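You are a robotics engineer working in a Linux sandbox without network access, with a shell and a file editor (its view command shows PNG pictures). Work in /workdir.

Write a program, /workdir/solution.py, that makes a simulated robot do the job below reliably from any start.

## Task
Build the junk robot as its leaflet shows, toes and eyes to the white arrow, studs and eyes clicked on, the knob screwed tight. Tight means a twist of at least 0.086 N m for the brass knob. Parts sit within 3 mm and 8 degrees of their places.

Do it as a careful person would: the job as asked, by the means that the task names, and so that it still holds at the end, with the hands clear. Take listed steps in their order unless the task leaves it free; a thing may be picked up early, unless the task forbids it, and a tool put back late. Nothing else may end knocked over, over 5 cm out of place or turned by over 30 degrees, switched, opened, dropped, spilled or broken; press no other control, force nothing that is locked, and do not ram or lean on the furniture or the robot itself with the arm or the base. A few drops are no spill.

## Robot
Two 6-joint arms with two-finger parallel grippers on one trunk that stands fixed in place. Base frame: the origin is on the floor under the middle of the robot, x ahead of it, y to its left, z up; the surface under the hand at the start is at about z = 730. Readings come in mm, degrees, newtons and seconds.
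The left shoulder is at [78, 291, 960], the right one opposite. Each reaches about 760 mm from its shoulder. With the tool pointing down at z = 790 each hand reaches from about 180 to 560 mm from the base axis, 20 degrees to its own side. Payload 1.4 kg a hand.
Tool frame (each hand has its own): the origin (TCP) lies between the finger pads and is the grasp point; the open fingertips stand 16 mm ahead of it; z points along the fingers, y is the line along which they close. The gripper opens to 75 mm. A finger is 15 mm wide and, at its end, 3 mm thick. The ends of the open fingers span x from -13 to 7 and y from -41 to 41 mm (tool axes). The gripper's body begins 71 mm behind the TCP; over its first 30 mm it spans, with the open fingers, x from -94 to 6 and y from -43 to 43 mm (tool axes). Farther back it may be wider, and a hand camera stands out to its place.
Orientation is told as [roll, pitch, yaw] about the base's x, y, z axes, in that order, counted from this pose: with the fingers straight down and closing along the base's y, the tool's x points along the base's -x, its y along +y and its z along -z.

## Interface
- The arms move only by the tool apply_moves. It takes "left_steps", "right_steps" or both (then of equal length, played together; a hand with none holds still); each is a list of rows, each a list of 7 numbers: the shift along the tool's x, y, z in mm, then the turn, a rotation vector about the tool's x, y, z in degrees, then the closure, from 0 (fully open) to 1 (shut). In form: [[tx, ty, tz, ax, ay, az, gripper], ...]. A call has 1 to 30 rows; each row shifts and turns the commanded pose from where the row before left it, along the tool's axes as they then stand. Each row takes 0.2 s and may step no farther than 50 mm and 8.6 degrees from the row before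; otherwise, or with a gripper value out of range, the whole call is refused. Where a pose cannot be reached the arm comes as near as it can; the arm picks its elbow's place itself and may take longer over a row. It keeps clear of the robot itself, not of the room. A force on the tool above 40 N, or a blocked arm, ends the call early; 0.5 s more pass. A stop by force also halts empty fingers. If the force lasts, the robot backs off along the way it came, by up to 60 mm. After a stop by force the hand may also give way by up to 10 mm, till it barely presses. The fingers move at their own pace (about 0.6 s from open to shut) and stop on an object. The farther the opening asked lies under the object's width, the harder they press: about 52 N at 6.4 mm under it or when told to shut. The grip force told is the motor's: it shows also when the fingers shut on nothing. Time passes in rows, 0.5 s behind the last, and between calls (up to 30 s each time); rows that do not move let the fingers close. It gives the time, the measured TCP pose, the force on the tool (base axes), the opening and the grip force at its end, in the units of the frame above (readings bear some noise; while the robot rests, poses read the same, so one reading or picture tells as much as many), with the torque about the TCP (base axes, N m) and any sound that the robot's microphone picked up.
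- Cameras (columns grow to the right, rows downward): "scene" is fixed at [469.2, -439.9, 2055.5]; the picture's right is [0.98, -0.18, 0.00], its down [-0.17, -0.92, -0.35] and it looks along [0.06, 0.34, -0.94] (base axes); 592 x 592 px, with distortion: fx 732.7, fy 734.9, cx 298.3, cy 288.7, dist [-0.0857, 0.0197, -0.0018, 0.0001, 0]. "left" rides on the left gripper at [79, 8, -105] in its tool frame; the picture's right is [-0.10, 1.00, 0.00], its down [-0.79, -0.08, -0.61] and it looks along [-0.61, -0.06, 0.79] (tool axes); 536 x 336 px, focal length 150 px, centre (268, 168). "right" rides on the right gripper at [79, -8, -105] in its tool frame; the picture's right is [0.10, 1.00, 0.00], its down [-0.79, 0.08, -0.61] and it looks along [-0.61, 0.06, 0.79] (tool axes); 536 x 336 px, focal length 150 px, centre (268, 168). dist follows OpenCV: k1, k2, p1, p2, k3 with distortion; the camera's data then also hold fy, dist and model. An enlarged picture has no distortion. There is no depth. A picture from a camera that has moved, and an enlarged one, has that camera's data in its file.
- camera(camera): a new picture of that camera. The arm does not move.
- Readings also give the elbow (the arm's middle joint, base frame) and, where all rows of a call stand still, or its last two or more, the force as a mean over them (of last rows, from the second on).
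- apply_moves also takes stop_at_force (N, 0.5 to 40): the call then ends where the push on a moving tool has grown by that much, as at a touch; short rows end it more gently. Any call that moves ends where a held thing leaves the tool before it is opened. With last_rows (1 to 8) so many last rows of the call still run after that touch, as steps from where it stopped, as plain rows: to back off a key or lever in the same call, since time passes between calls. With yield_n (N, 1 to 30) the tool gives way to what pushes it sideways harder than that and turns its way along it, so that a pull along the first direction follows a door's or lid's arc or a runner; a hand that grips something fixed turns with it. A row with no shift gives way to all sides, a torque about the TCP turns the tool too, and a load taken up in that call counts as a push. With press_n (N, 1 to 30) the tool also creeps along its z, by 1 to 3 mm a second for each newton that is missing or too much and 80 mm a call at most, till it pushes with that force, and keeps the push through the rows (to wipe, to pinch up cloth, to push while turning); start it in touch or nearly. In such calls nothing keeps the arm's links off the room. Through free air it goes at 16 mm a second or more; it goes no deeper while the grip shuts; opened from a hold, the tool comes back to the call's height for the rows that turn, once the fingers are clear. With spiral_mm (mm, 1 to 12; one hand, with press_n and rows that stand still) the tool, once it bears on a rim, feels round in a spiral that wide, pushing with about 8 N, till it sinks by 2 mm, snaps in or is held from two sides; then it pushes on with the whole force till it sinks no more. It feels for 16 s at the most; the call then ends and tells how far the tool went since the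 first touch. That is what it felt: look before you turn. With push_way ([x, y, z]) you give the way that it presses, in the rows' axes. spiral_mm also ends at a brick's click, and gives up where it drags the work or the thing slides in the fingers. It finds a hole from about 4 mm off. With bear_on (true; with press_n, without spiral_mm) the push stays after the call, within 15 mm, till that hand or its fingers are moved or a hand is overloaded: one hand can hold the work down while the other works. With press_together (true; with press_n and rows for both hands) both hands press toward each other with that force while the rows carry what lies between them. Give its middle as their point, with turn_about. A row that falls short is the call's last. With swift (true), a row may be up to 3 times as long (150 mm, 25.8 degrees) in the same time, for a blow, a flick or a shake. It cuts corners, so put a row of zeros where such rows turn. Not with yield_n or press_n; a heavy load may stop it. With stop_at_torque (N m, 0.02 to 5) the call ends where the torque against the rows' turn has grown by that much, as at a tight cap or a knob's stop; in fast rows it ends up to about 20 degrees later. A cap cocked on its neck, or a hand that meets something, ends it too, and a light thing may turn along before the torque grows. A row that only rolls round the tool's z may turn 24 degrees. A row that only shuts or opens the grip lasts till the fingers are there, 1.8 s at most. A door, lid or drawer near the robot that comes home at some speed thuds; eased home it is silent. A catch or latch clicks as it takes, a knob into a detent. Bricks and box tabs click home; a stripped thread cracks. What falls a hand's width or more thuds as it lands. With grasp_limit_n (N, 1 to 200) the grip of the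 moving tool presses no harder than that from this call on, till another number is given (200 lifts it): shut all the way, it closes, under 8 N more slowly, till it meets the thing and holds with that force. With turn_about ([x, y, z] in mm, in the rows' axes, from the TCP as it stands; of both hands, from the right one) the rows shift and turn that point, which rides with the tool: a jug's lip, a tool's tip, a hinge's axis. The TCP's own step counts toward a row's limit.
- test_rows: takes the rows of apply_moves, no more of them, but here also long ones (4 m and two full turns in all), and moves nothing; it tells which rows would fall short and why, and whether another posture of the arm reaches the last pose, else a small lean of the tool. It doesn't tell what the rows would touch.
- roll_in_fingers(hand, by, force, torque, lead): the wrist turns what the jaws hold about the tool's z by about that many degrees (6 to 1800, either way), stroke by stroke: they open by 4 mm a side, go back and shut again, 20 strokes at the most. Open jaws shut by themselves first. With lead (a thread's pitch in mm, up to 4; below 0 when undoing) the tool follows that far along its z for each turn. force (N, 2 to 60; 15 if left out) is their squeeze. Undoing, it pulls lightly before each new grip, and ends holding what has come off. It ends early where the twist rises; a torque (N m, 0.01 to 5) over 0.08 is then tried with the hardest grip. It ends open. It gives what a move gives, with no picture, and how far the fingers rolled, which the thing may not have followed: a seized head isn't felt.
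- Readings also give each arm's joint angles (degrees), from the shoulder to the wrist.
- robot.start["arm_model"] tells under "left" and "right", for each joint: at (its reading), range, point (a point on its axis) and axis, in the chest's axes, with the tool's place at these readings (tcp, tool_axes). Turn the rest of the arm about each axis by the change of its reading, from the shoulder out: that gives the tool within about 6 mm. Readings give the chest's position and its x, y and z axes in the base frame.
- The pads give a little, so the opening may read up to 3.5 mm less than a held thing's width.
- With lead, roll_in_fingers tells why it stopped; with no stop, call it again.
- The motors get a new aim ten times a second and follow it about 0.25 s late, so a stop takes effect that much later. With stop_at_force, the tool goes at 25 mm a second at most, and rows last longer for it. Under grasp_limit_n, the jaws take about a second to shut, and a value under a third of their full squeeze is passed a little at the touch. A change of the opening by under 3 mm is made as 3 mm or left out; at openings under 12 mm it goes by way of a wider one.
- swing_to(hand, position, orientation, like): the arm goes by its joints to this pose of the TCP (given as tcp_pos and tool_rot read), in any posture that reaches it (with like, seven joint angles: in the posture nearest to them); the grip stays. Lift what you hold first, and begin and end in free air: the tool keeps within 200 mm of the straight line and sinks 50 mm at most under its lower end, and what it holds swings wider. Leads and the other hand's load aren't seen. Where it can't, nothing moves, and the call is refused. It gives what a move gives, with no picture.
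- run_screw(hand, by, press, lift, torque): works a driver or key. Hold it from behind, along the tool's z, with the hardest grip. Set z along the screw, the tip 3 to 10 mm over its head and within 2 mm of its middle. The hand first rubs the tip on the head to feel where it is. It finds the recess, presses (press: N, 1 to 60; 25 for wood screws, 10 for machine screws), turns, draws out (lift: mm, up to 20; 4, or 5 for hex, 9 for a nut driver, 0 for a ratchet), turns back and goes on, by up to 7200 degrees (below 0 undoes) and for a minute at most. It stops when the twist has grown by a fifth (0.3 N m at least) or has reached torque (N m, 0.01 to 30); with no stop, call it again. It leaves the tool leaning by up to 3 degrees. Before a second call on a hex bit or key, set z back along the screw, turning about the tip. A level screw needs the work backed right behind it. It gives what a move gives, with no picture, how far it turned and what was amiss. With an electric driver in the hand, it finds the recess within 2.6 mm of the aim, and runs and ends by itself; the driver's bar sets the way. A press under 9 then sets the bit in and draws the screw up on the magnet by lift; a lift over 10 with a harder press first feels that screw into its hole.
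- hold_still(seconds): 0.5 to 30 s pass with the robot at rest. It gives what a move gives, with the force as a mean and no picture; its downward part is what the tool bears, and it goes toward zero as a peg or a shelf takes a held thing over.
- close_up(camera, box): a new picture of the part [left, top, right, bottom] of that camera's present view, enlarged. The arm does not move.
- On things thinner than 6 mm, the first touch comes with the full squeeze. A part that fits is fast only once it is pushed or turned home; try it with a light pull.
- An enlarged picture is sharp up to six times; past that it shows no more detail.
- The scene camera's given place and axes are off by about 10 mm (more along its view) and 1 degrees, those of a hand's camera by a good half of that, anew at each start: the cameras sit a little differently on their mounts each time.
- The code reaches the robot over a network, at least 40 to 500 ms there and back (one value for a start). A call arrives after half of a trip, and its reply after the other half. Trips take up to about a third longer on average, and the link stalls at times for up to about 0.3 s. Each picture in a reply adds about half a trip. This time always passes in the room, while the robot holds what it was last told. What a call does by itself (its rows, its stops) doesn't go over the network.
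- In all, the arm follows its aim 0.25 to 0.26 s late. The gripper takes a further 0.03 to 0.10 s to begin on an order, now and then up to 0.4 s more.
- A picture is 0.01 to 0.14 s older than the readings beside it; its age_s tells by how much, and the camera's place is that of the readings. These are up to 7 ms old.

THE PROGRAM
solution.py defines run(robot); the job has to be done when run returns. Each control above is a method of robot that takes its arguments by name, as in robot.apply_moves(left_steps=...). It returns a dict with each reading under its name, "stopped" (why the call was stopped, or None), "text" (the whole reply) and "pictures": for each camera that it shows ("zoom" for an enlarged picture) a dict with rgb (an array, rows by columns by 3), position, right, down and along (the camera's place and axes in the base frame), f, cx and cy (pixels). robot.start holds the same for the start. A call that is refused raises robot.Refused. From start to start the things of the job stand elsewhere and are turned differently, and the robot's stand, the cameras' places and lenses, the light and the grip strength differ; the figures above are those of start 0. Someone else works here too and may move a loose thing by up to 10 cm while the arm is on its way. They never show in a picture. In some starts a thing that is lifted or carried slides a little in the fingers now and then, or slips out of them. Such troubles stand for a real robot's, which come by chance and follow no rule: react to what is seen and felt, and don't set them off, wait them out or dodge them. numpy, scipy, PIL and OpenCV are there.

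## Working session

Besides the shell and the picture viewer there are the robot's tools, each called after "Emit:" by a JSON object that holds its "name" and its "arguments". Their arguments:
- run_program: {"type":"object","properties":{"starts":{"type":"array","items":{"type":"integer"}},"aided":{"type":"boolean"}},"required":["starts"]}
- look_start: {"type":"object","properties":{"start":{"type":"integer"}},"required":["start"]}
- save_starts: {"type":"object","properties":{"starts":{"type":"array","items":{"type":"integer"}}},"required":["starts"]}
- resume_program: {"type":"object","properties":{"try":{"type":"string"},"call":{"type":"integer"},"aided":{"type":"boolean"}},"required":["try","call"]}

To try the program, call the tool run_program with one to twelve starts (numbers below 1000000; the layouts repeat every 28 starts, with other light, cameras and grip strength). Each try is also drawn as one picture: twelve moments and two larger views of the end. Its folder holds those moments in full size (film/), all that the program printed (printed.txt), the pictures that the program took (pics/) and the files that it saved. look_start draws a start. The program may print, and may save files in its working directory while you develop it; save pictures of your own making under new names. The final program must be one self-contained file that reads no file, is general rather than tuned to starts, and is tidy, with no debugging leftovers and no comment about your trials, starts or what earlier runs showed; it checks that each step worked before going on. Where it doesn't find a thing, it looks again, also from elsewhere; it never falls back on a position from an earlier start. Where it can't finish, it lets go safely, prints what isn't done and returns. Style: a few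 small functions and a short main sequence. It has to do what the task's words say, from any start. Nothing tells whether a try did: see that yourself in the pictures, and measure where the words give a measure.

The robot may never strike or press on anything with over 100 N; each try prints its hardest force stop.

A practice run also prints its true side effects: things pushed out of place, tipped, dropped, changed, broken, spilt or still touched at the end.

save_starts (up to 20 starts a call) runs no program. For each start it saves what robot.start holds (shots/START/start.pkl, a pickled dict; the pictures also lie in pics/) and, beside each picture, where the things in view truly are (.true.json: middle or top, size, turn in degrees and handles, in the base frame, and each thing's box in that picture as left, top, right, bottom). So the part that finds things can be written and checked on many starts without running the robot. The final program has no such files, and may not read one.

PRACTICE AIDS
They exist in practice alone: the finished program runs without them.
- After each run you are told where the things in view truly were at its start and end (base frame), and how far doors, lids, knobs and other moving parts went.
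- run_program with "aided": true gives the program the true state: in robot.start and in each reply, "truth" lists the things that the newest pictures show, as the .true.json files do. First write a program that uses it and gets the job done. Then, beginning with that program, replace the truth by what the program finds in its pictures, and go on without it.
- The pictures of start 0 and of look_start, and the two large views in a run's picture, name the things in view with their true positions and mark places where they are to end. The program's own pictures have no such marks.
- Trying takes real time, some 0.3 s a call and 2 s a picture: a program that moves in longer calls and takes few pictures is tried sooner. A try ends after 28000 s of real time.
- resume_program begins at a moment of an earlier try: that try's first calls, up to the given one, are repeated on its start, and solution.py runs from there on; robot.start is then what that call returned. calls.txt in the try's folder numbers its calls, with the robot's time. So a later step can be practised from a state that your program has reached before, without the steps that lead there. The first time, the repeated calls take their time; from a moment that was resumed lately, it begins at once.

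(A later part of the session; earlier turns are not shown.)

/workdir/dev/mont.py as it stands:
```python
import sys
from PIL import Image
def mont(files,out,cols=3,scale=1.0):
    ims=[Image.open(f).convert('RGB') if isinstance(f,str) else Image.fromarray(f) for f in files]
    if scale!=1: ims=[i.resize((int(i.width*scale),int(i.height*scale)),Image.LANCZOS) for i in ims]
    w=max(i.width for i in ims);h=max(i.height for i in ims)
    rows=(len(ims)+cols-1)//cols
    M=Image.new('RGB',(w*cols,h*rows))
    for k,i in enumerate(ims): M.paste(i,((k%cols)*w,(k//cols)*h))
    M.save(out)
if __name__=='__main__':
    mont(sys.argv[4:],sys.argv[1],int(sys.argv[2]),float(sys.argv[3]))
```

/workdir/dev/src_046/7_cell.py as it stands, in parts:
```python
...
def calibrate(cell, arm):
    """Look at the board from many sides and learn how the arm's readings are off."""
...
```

```bash
cd /workdir/runs; for d in 03[0-9]_start* 04[0-5]_start*; do [ -f $d/log.txt ] && echo "$d $(grep -m1 'found tea tin' $d/log.txt | cut -c1-110) | $(grep -m1 'found iron' $d/log.txt | cut -c1-60) | $(grep -c 'examined tea' $d/log.txt) $(grep -c 'gone tea' $d/log.txt)"; done | awk '{print}' | cut -c1-200
```

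```text
030_start14 #24 found tea tin 0.59 [387.93 287.77 824.2 ] 0.0 True | #24 found iron stand 0.68 [459.43 108.44 791.1 ] 0.0 True | 0 0
030_start15 #23 found tea tin 0.5 [386.77 335.83 824.2 ] 0.0 False | #23 found iron stand 0.64 [458.49 156.74 791.1 ] 0.0 True | 1 0
030_start16  |  | 0 0
030_start17 #23 found tea tin 0.58 [470.64 328.1  824.2 ] 0.0 True | #23 found iron stand 0.67 [548.36 151.45 791.1 ] 0.0 True | 0 0
030_start18 #22 found tea tin 0.51 [435.84 253.32 824.2 ] 0.0 True | #22 found iron stand 0.62 [470.72  84.81 791.1 ] 0.0 True | 0 0
030_start19 #24 found tea tin 0.47 [358.59 340.38 824.2 ] 0.0 False | #24 found iron stand 0.67 [457.67 120.08 791.1 ] 0.0 True | 1 0
030_start20 #21 found tea tin 0.62 [382.25 287.71 824.2 ] 0.0 True | #21 found iron stand 0.68 [453.52 108.57 791.1 ] 0.0 True | 0 0
030_start21 #25 found tea tin 0.53 [361.13 325.76 824.2 ] 0.0 False | #25 found iron stand 0.67 [441.01 108.68 791.1 ] 0.0 True | 1 0
030_start22 #24 found tea tin 0.52 [422.82 365.77 824.2 ] 0.0 True | #24 found iron stand 0.44 [494.56 186.77 791.1 ] 0.0 False | 0 0
030_start23 #23 found tea tin 0.53 [391.69 225.99 824.2 ] 0.0 True | #23 found iron stand 0.61 [493.7  116.84 791.1 ] 0.0 True | 0 0
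034_start147 #23 found tea tin 0.53 [381.49 311.34 824.2 ] 0.0 True | #23 found iron stand 0.63 [453.19 132.08 791.1 ] 0.0 True | 0 0
034_start150 #26 found tea tin 0.63 [382.1  287.73 824.2 ] 0.0 True | #26 found iron stand 0.66 [453.44 108.61 791.1 ] 0.0 True | 0 0
034_start151 #25 found tea tin 0.49 [358.44 282.44 824.2 ] 0.0 False | #25 found iron stand 0.65 [422.79 127.4  791.1 ] 0.0 True | 1 0
034_start153 #26 found tea tin 0.48 [398.47 353.65 824.2 ] 0.0 False | #26 found iron stand 0.58 [470.15 174.74 791.1 ] 0.0 True | 1 0
034_start159 #25 found tea tin 0.49 [333.59 310.14 824.2 ] 0.0 False | #25 found iron stand 0.64 [432.75  90.19 791.1 ] 0.0 True | 1 0
034_start163 #25 found tea tin 0.54 [423.03 245.81 824.2 ] 0.0 True | #25 found iron stand 0.6 [521.3  132.93 791.1 ] 0.0 True | 0 0
034_start164 #618 found tea tin 0.44 [343.34 492.46 812.2 ] 0.0 False | #24 found iron stand 0.63 [404.89 212.72 791.1 ] 0.0 True | 1 0
034_start165 #25 found tea tin 0.59 [374.67 268.16 824.2 ] 0.0 True | #25 found iron stand 0.67 [440.36 117.09 791.1 ] 0.0 True | 0 0
034_start166 #26 found tea tin 0.51 [416.93 311.76 824.2 ] 0.0 True | #26 found iron stand 0.64 [488.63 132.54 791.1 ] 0.0 True | 0 0
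034_start167 #22 found tea tin 0.57 [376.63 269.6  824.2 ] 0.0 True | #22 found iron stand 0.65 [448.02  90.32 791.1 ] 0.0 True | 1 0
036_start169 #24 found tea tin 0.45 [375.51 291.54 824.2 ] 0.0 False | #24 found iron stand 0.61 [471.33  78.88 791.1 ] 0.0 True | 1 0
036_start170 #25 found tea tin 0.43 [378.97 304.21 824.2 ] 0.0 False | #25 found iron stand 0.55 [456.7  128.72 791.1 ] 0.0 True | 1 0
036_start171 #23 found tea tin 0.6 [417.68 323.66 824.2 ] 0.0 True | #23 found iron stand 0.62 [489.16 144.41 791.1 ] 0.0 True | 0 0
036_start172 #26 found tea tin 0.49 [394.06 395.62 824.2 ] 0.0 False | #26 found iron stand 0.63 [446.67 228.79 791.1 ] 0.0 True | 1 0
036_start173 #26 found tea tin 0.52 [375.2 267.5 824.2] 0.0 True | #26 found iron stand 0.65 [432.8   88.96 791.1 ] 0.0 True | 0 0
036_start176 #27 found tea tin 0.57 [356.59 268.05 824.2 ] 0.0 True | #27 found iron stand 0.65 [434.28  91.47 791.1 ] 0.0 True | 0 0
036_start177 #26 found tea tin 0.59 [361.95 307.82 824.2 ] 0.0 True | #26 found iron stand 0.63 [445.7  134.07 791.1 ] 0.0 True | 0 0
036_start183 #25 found tea tin 0.58 [387.35 341.66 824.2 ] 0.0 True | #25 found iron stand 0.65 [458.94 162.49 791.1 ] 0.0 True | 0 0
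036_start184 #27 found tea tin 0.46 [349.39 328.78 824.2 ] 0.0 False | #27 found iron stand 0.56 [413.89 147.81 791.1 ] 0.0 True | 1 0
036_start191 #27 found tea tin 0.55 [405.36 233.84 824.2 ] 0.0 True | #27 found iron stand 0.65 [503.41 121.09 791.1 ] 0.0 True | 0 0
039_start12 #26 found tea tin 0.47 [364.91 363.15 824.2 ] 0.0 False | #26 found iron stand 0.61 [492.14 178.76 791.1 ] 0.0 True | 1 0
039_start150 #26 found tea tin 0.63 [382.1  287.73 824.2 ] 0.0 True | #26 found iron stand 0.66 [453.45 108.62 791.1 ] 0.0 True | 0 0
039_start176 #27 found tea tin 0.57 [356.58 268.06 824.2 ] 0.0 True | #27 found iron stand 0.65 [434.26  91.47 791.1 ] 0.0 True | 0 0
040_start178 #25 found tea tin 0.51 [392.87 269.79 824.2 ] 0.0 True | #25 found iron stand 0.59 [464.47  90.68 791.1 ] 0.0 True | 0 0
040_start186 #23 found tea tin 0.49 [416.96 276.63 824.2 ] 0.0 False | #23 found iron stand 0.6 [457.7  109.47 791.1 ] 0.0 True | 1 0
040_start187 #26 found tea tin 0.5 [352.45 334.26 824.2 ] 0.0 False | #26 found iron stand 0.68 [451.41 114.28 791.1 ] 0.0 True | 1 0
040_start188 #27 found tea tin 0.48 [392.95 287.73 824.2 ] 0.0 False | #27 found iron stand 0.62 [464.51 108.69 791.1 ] 0.0 True | 1 0
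040_start190 #25 found tea tin 0.54 [394.39 389.51 824.2 ] 0.0 True | #25 found iron stand 0.66 [465.6  210.12 791.1 ] 0.0 True | 0 0
040_start192 #23 found tea tin 0.45 [337.77 381.58 824.2 ] 0.0 False | #23 found iron stand 0.63 [415.74 205.03 791.1 ] 0.0 True | 1 0
040_start193 #26 found tea tin 0.57 [369.02 287.65 824.2 ] 0.0 True | #26 found iron stand 0.66 [429.76 134.2  791.1 ] 0.0 True | 0 0
040_start197 #23 found tea tin 0.47 [352.83 304.15 824.2 ] 0.0 False | #23 found iron stand 0.66 [463.29  98.71 791.1 ] 0.0 True | 1 0
040_start200 #24 found tea tin 0.59 [363.11 358.03 824.2 ] 0.0 True | #24 found iron stand 0.67 [421.3  193.18 791.1 ] 0.0 True | 0 0
040_start204 #25 found tea tin 0.42 [391.53 285.61 824.2 ] 0.0 False | #25 found iron stand 0.54 [469.54 109.03 791.1 ] 0.0 True | 1 0
040_start212 #29 found tea tin 0.56 [351.27 317.78 824.2 ] 0.0 True | #29 found iron stand 0.63 [422.8  138.57 791.1 ] 0.0 True | 0 0
041_start12 #26 found tea tin 0.46 [364.91 363.15 824.2 ] 0.0 False | #26 found iron stand 0.61 [492.14 178.76 791.1 ] 0.0 True | 1 0
041_start124 #25 found tea tin 0.55 [329.81 345.43 824.2 ] 0.0 False | #25 found iron stand 0.69 [456.5  161.08 791.1 ] 0.0 True | 1 0
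041_start40 #26 found tea tin 0.49 [322.89 327.32 824.2 ] 0.0 False | #26 found iron stand 0.63 [449.79 143.03 791.1 ] 0.0 True | 1 0
042_start224 #23 found tea tin 0.45 [406.98 262.15 824.2 ] 0.0 False | #23 found iron stand 0.67 [524.53  37.62 791.1 ] 0.0 True | 1 0
042_start226 #26 found tea tin 0.52 [368.69 269.86 824.2 ] 0.0 True | #26 found iron stand 0.61 [440.3   90.82 791.1 ] 0.0 True | 0 0
042_start227 #26 found tea tin 0.57 [429.26 329.61 824.2 ] 0.0 True | #26 found iron stand 0.66 [500.91 150.35 791.1 ] 0.0 True | 0 0
042_start228 #25 found tea tin 0.61 [387.4  347.69 824.2 ] 0.0 True | #25 found iron stand 0.65 [440.01 180.85 791.1 ] 0.0 True | 0 0
042_start229 #28 found tea tin 0.6 [381.81 275.81 824.2 ] 0.0 True | #28 found iron stand 0.65 [433.33  95.6  791.1 ] 0.0 True | 0 0
042_start230 #28 found tea tin 0.5 [458.65 335.79 824.2 ] 0.0 False | #28 found iron stand 0.6 [533.4  179.29 791.1 ] 0.0 True | 1 0
042_start231 #26 found tea tin 0.48 [362.87 293.21 824.2 ] 0.0 False | #26 found iron stand 0.61 [434.69 113.99 791.1 ] 0.0 True | 1 0
042_start233  |  | 0 0
042_start235 #23 found tea tin 0.49 [359.64 301.46 824.2 ] 0.0 False | #23 found iron stand 0.64 [418.21 144.33 791.1 ] 0.0 True | 1 0
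042_start236 #25 found tea tin 0.52 [330.55 321.41 824.2 ] 0.0 False | #25 found iron stand 0.65 [457.09 136.79 791.1 ] 0.0 True | 1 0
042_start237 #27 found tea tin 0.47 [368.56 371.58 824.2 ] 0.0 False | #27 found iron stand 0.63 [440.33 192.31 791.1 ] 0.0 True | 1 0
042_start264 #26 found tea tin 0.53 [351.11 336.34 824.2 ] 0.0 False | #26 found iron stand 0.7 [471.34 147.38 791.1 ] 0.0 True | 2 0
045_start294 #26 found tea tin 0.57 [393.87 264.   824.2 ] 0.0 True | #26 found iron stand 0.65 [465.12  84.96 791.1 ] 0.0 True | 0 0
045_start295 #24 found tea tin 0.57 [382.27 353.67 824.2 ] 0.0 True | #24 found iron stand 0.67 [453.62 174.52 791.1 ] 0.0 True | 0 0
045_start296 #25 found tea tin 0.58 [360.2 319.1 824.2] 0.0 True | #25 found iron stand 0.61 [425.07 137.04 791.1 ] 0.0 True | 0 0
045_start297 #27 found tea tin 0.59 [502.11 317.74 824.2 ] 0.0 True | #27 found iron stand 0.5 [573.46 138.64 791.1 ] 0.0 True | 0 0
045_start298 #26 found tea tin 0.5 [423.84 288.79 824.2 ] 0.0 False | #26 found iron stand 0.57 [464.3  121.72 791.1 ] 0.0 True | 1 0
045_start299 #26 found tea tin 0.49 [331.5  331.12 824.2 ] 0.0 False | #26 found iron stand 0.67 [438.01 114.8  791.1 ] 0.0 True | 1 0
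045_start300 #189 found tea tin 0.56 [397.7  202.12 824.2 ] 0.0 False | #28 found iron stand 0.64 [440.56  85.38 791.1 ] 0.0 True | 1 0
045_start301 #27 found tea tin 0.5 [390.53 319.47 824.2 ] 0.0 False | #27 found iron stand 0.59 [470.73 102.11 791.1 ] 0.0 True | 1 0
045_start302 #26 found tea tin 0.59 [416.95 394.04 824.2 ] 0.0 True | #26 found iron stand 0.68 [494.53 217.6  791.1 ] 0.0 True | 0 0
045_start303 #26 found tea tin 0.53 [411.25 245.73 824.2 ] 0.0 True | #26 found iron stand 0.65 [509.44 132.91 791.1 ] 0.0 True | 0 0
045_start304 #26 found tea tin 0.49 [320.38 387.57 824.2 ] 0.0 False | #26 found iron stand 0.63 [398.17 210.94 791.1 ] 0.0 True | 1 0
045_start305 #26 found tea tin 0.58 [369.43 293.65 824.2 ] 0.0 True | #26 found iron stand 0.66 [430.07 140.21 791.1 ] 0.0 True | 0 0
```

Emit:
{"name": "save_starts", "arguments": {"starts": [315]}}

```text
shots/315: start.pkl, pics/000_scene.true.json, pics/000_right.true.json, pics/000_left.true.json
```

```bash
cd /workdir/dev
python3 - <<'E'
from PIL import Image
ims=[]
import numpy as np
from mont import mont
for s in (306,307,308,309,310,311,312,313,314,316,317):
    im=Image.open(f'../runs/046_start{s}/film.png').convert('RGB')
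    print(s,im.size)
import glob,json,os
for s in (306,307,308,309,310,311,312,313,314,316,317):
    fs=sorted(glob.glob(f'../runs/046_start{s}/pics/*_zoom.png'),key=lambda f:int(os.path.basename(f).split('_')[0]))
    ims+= [np.array(Image.open(f).convert('RGB').resize((400,int(400*Image.open(f).height/Image.open(f).width)))) [:260] for f in fs[-4:]]
mont(ims[:24],'../tmp/e1.png',4,1.0);mont(ims[24:],'../tmp/e2.png',4,1.0)
E
python3 show.py view zoom locate_hand measure; grep -n "notice_changes\|\.T = None\|\.T, .* = None\|local = " src/*.py; grep -n -A8 "^TIN\|^BOARD \|^BOARD=\|^WALL\|^TABLE\|^EASEL" src/3_parts.py | head -70
```

```text
306 (1280, 1000)
307 (1280, 1000)
308 (1280, 1000)
309 (1280, 1000)
310 (1280, 1000)
311 (1280, 1000)
312 (1280, 1000)
313 (1280, 1000)
314 (1280, 1000)
316 (1280, 1000)
317 (1280, 1000)
    def view(self, centre, radius):
        """A picture of what lies within a radius of a point."""
        pixels = self.pixels(centre + radius * np.vstack([self.T[:3, :2].T, -self.T[:3, :2].T]))
        return self.zoom(pixels.mean(0), np.ptp(pixels, axis=0) / 2)
    def zoom(self, middle, half):
        half = self.size * np.clip(np.max(half / self.size), 1 / 12, 1 / 2)
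        middle = np.clip(middle, half, self.size - half)
        corners = [int(round(v)) for v in (*(middle - half), *(middle + half))]
        return View(self.robot.close_up(camera=self.name, box=corners)["pictures"]["zoom"], self)
def locate_hand(cell, arm, point):
    """Correct an arm's pose, and that of the work, on what its camera sees around a point."""
    view, marks = arm.camera.view(point, 130), [cell.board] + cell.resting()
    play = {part: doubt for part, doubt in ((cell.stand, flat(0.5, 1)), (cell.head, flat(0.01, 3))) if part in cell.built()}
    fit([view], marks, {arm.camera: spread(1.2, 0.3)} | play, cell.screens(), (8, 4, 3))
    arm.believe_camera()
    snap("hand", cell, [view], marks)
    notice_changes(cell, view)
def measure(cell, arm, part, doubt):
    """Correct a resting part's pose, and the hand's own, on the hand's picture of it."""
    if part.T is None:
        raise Trouble(f"the {part.shape.name} has been moved")
    before, turn, bodies = part.T, doubt * min(50 / part.shape.radius, 2), [part]
    free = {part: flat(doubt, turn) if abs(part.T[2, 2]) > 0.9999 else spread(doubt, turn), arm.camera: spread(0.5, 0.15)}
    if part.carrier:
        free = {part: spread_in(part.T, [0.1, 0.1, 0.7], [0.1, 0.1, 0.01 if part.shape.plain else turn]),
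                arm.camera: spread(1.2, 0.3)}
    if part.rides(cell.stand):
        bodies += cell.built(part)
    view = arm.camera.view(part.centre + 40 * Z * (part is cell.stand), part.shape.radius + 10 + 15 * (len(bodies) > 1))
    score = fit([view], bodies, free, cell.screens(), (int(doubt * min(14, 500 / part.shape.radius)) + 4, 6, 3))[0]
    arm.believe_camera()
    log("  sees", score, colour_match([view], part, cell.screens()), twist(before, part.T) / spread(1, 1))
    snap("see", cell, [view], bodies)
    if max(score, agreement(view, part, cell.screens()) - 0.04) < 0.26 - 0.04 * min(part.doubts, 3):
        part.T, part.sure, part.doubts = before, False, part.doubts + 1
        raise Trouble(f"the {part.shape.name} does not lie as expected")
    if part in cell.loose() and turn_right_way([view], part, cell.screens()):
        raise Trouble(f"the {part.shape.name} lies the other way round")
src/2_shape.py:102:        self.local = rigid(inv(self.carrier.T) @ T) if self.carrier else T
src/4_vision.py:158:            b.local = rigid(to_carrier @ twisted(T, change))
src/4_vision.py:172:            body.local = local
src/8_find.py:213:def notice_changes(cell, view):
src/8_find.py:225:            part.T, cell.changed = None, True
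src/9b_skill.py:13:    notice_changes(cell, view)
src/9b_skill.py:65:    part.T = None
src/9b_skill.py:91:    notice_changes(cell, view)
src/9b_skill.py:177:        part.local = before
src/9b_skill.py:197:    grip.local = inv(grip.arm.hold)
src/9b_skill.py:260:    part.T = None
src/9c_seat.py:301:    part.carrier = part.local = None
src/9c_seat.py:308:            part.carrier, part.local = seat.host, local
src/9c_seat.py:392:                arm.held.carrier = arm.held.local = arm.held = None
63:TIN = Kind("tea tin", ("teal", box((-36.9, 36.9), (-22, 22), (0, 61))),
64-           ("steel", box((-37.9, 37.9), (-22.9, 22.9), (60.1, 69.9), 1)), pin("steel", 3, 68, 164.4),
65-           *[pin("brass", 2.5, 35, 57, at=(0, 0, 49), along=s * X) for s in (1, -1)],
66-           *[pin("brass", 2.5, 68, 77, at=(x, 0, 0)) for x in (-29, 29)],
67-           ("label", box((-33.7, 33.7), (-22.1, 22.1), (1.8, 22.6))),
68-           marks=[pin("brass", 2.5, 20, 37, at=(0, 0, 42), along=-Y)],
69-           rests=(0, 90 * X, -75 * X), grips=[((0, 0, 110), 6, ALL_ROUND)], plain=False)
70-STUD = Kind("shoulder stud", ("brass", lathe((7.45, 0), (7.45, 7.9), (6.5, 9.9), (3.8, 11.5), (0.5, 12))), bore(2.8, 5),
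71-            grips=[((0, 0, 5), 15, ALL_ROUND)])
--
112:BOARD = Shape(("any", box((-250, 250), (-165, 165), (-12, 0))), step=4)
113:TABLE = Shape(("any", box((-900, 900), (-900, 900), (-90, -12))), step=50)
114:WALL = Shape(("any", box((420, 900), (-900, 900), (-12, 900))), step=50, berth=5)
115:EASEL = Shape(("any", [[x, y, z] for x in (-235, 235) for y, z in ((0, 0), (200, 0), (76, 300))]), step=20, berth=5)
116-TOWER = Shape(("any", lathe((60, 0), (60, 160), (15, 245))), step=4)
117-TRUNK = Shape(("finger", box((-200, 135), (-400, 400), (780, 900))),
118-              ("finger", box((-200, 40), (-120, 120), (900, 1050))),
119-              ("finger", box((-120, 20), (-60, 60), (1050, 1500))), step=20, berth=31)
```

View /workdir/tmp/e1.png

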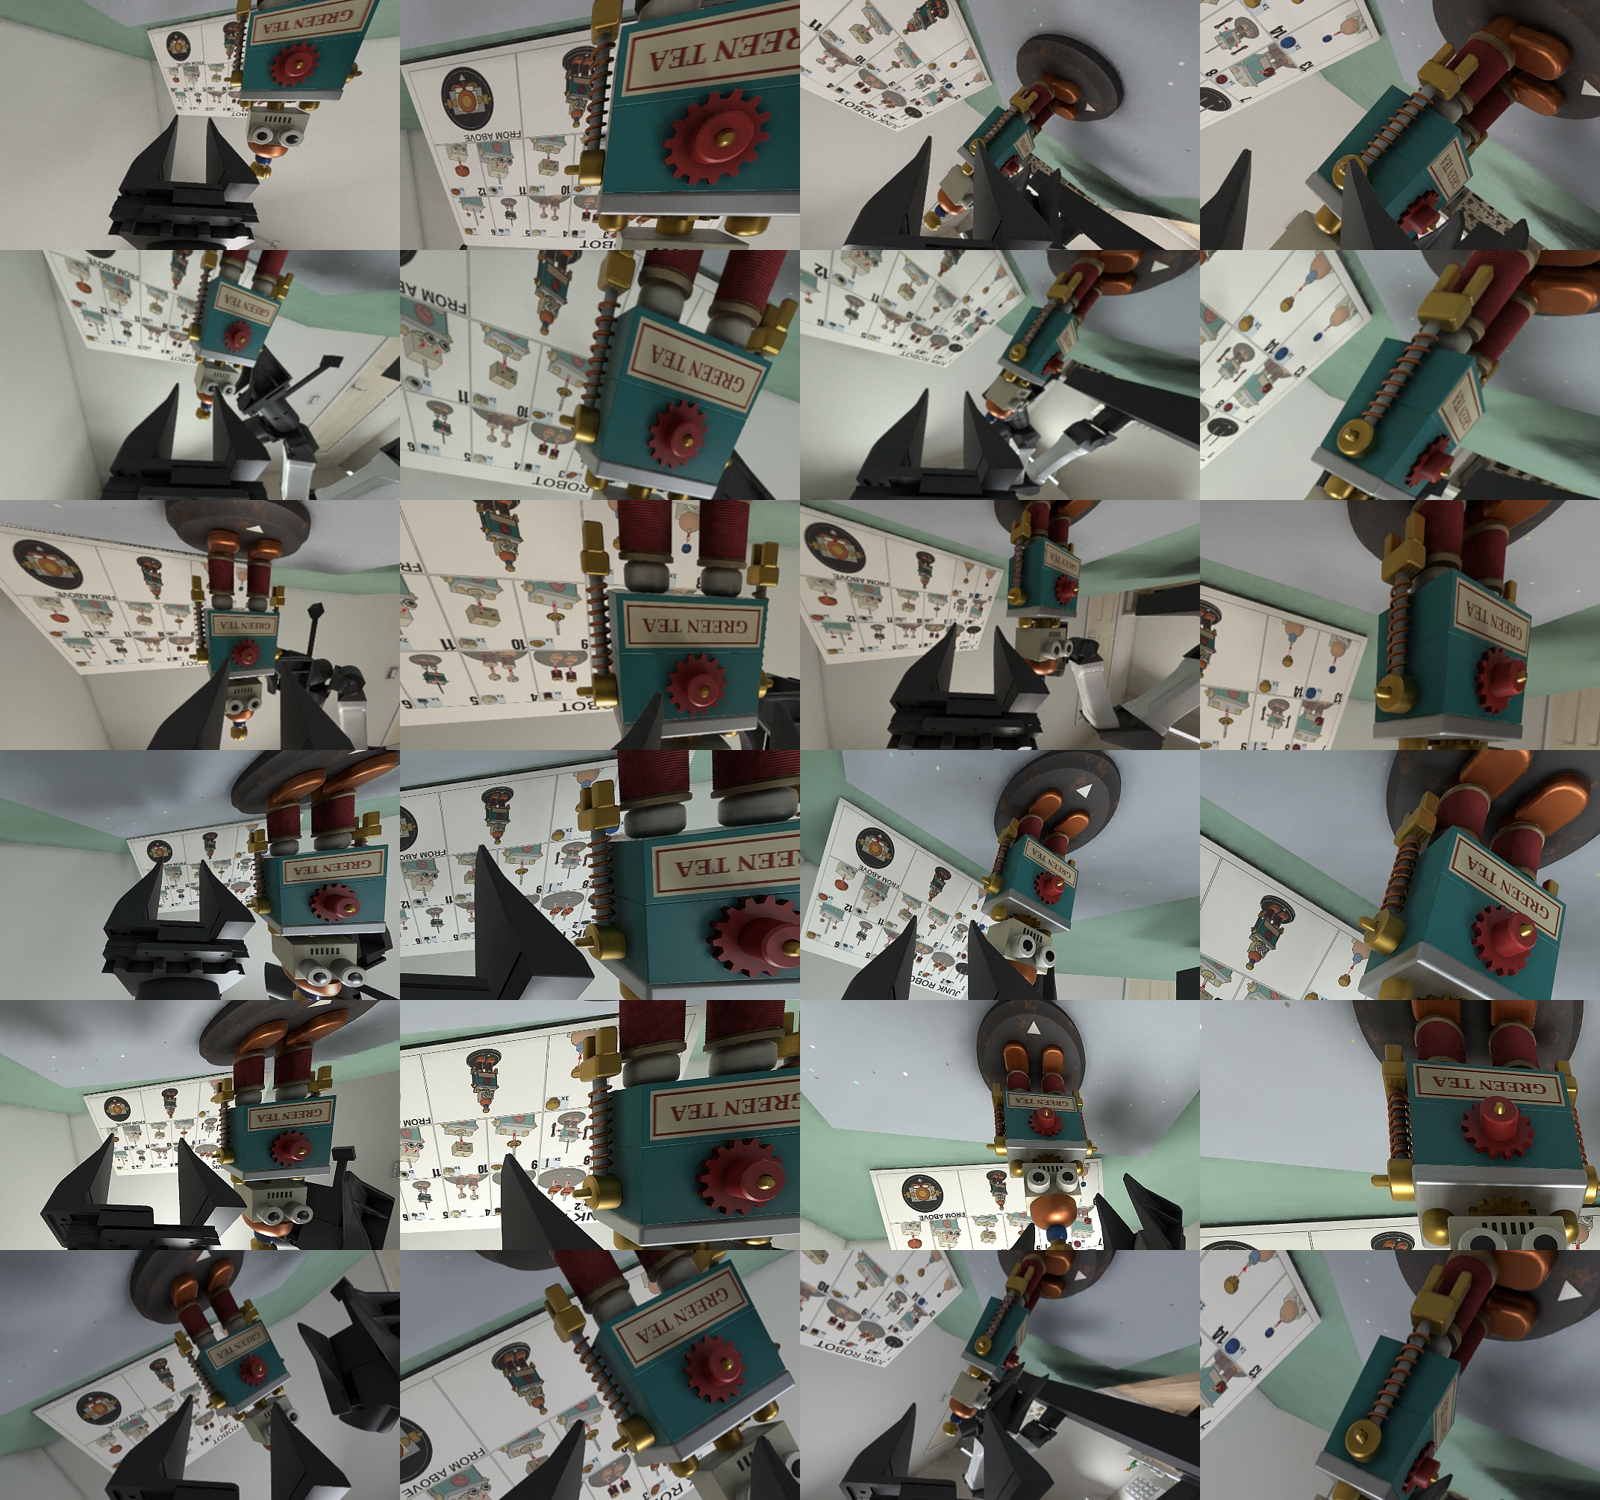

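```bash
cd /workdir/dev; cat > endv.py <<'E'
"""end views of clean runs: python3 endv.py 046 out starts..."""
import sys,glob,numpy as np,re,os,json
from PIL import Image,ImageDraw
from mont import mont
run,out=sys.argv[1:3];ims=[]
for s in sys.argv[3:]:
    d=f'../runs/{run}_start{s}'
    im=Image.open(sorted(glob.glob(d+'/film/*.png'))[-1]).convert('RGB');a=np.array(im).astype(int)
    m=(a[...,1]>a[...,0]+25)&(a[...,2]>a[...,0]+25)&(abs(a[...,1]-a[...,2])<18)&(a[...,0]<50)
    ys,xs=np.nonzero(m);cx,cy=(np.median(xs),np.median(ys)) if len(xs) else (im.width/2,im.height/2)
    c=im.crop((cx-50,cy-62,cx+50,cy+58)).resize((400,480),Image.LANCZOS);ImageDraw.Draw(c).text((4,4),s,fill=(255,255,0));ims.append(np.array(c))
mont(ims,out,4,1.0)
E
python3 endv.py 046 ../tmp/e3.png 306 307 308 309 310 311 312 313 314 316 317
```

```text
(no output)
```

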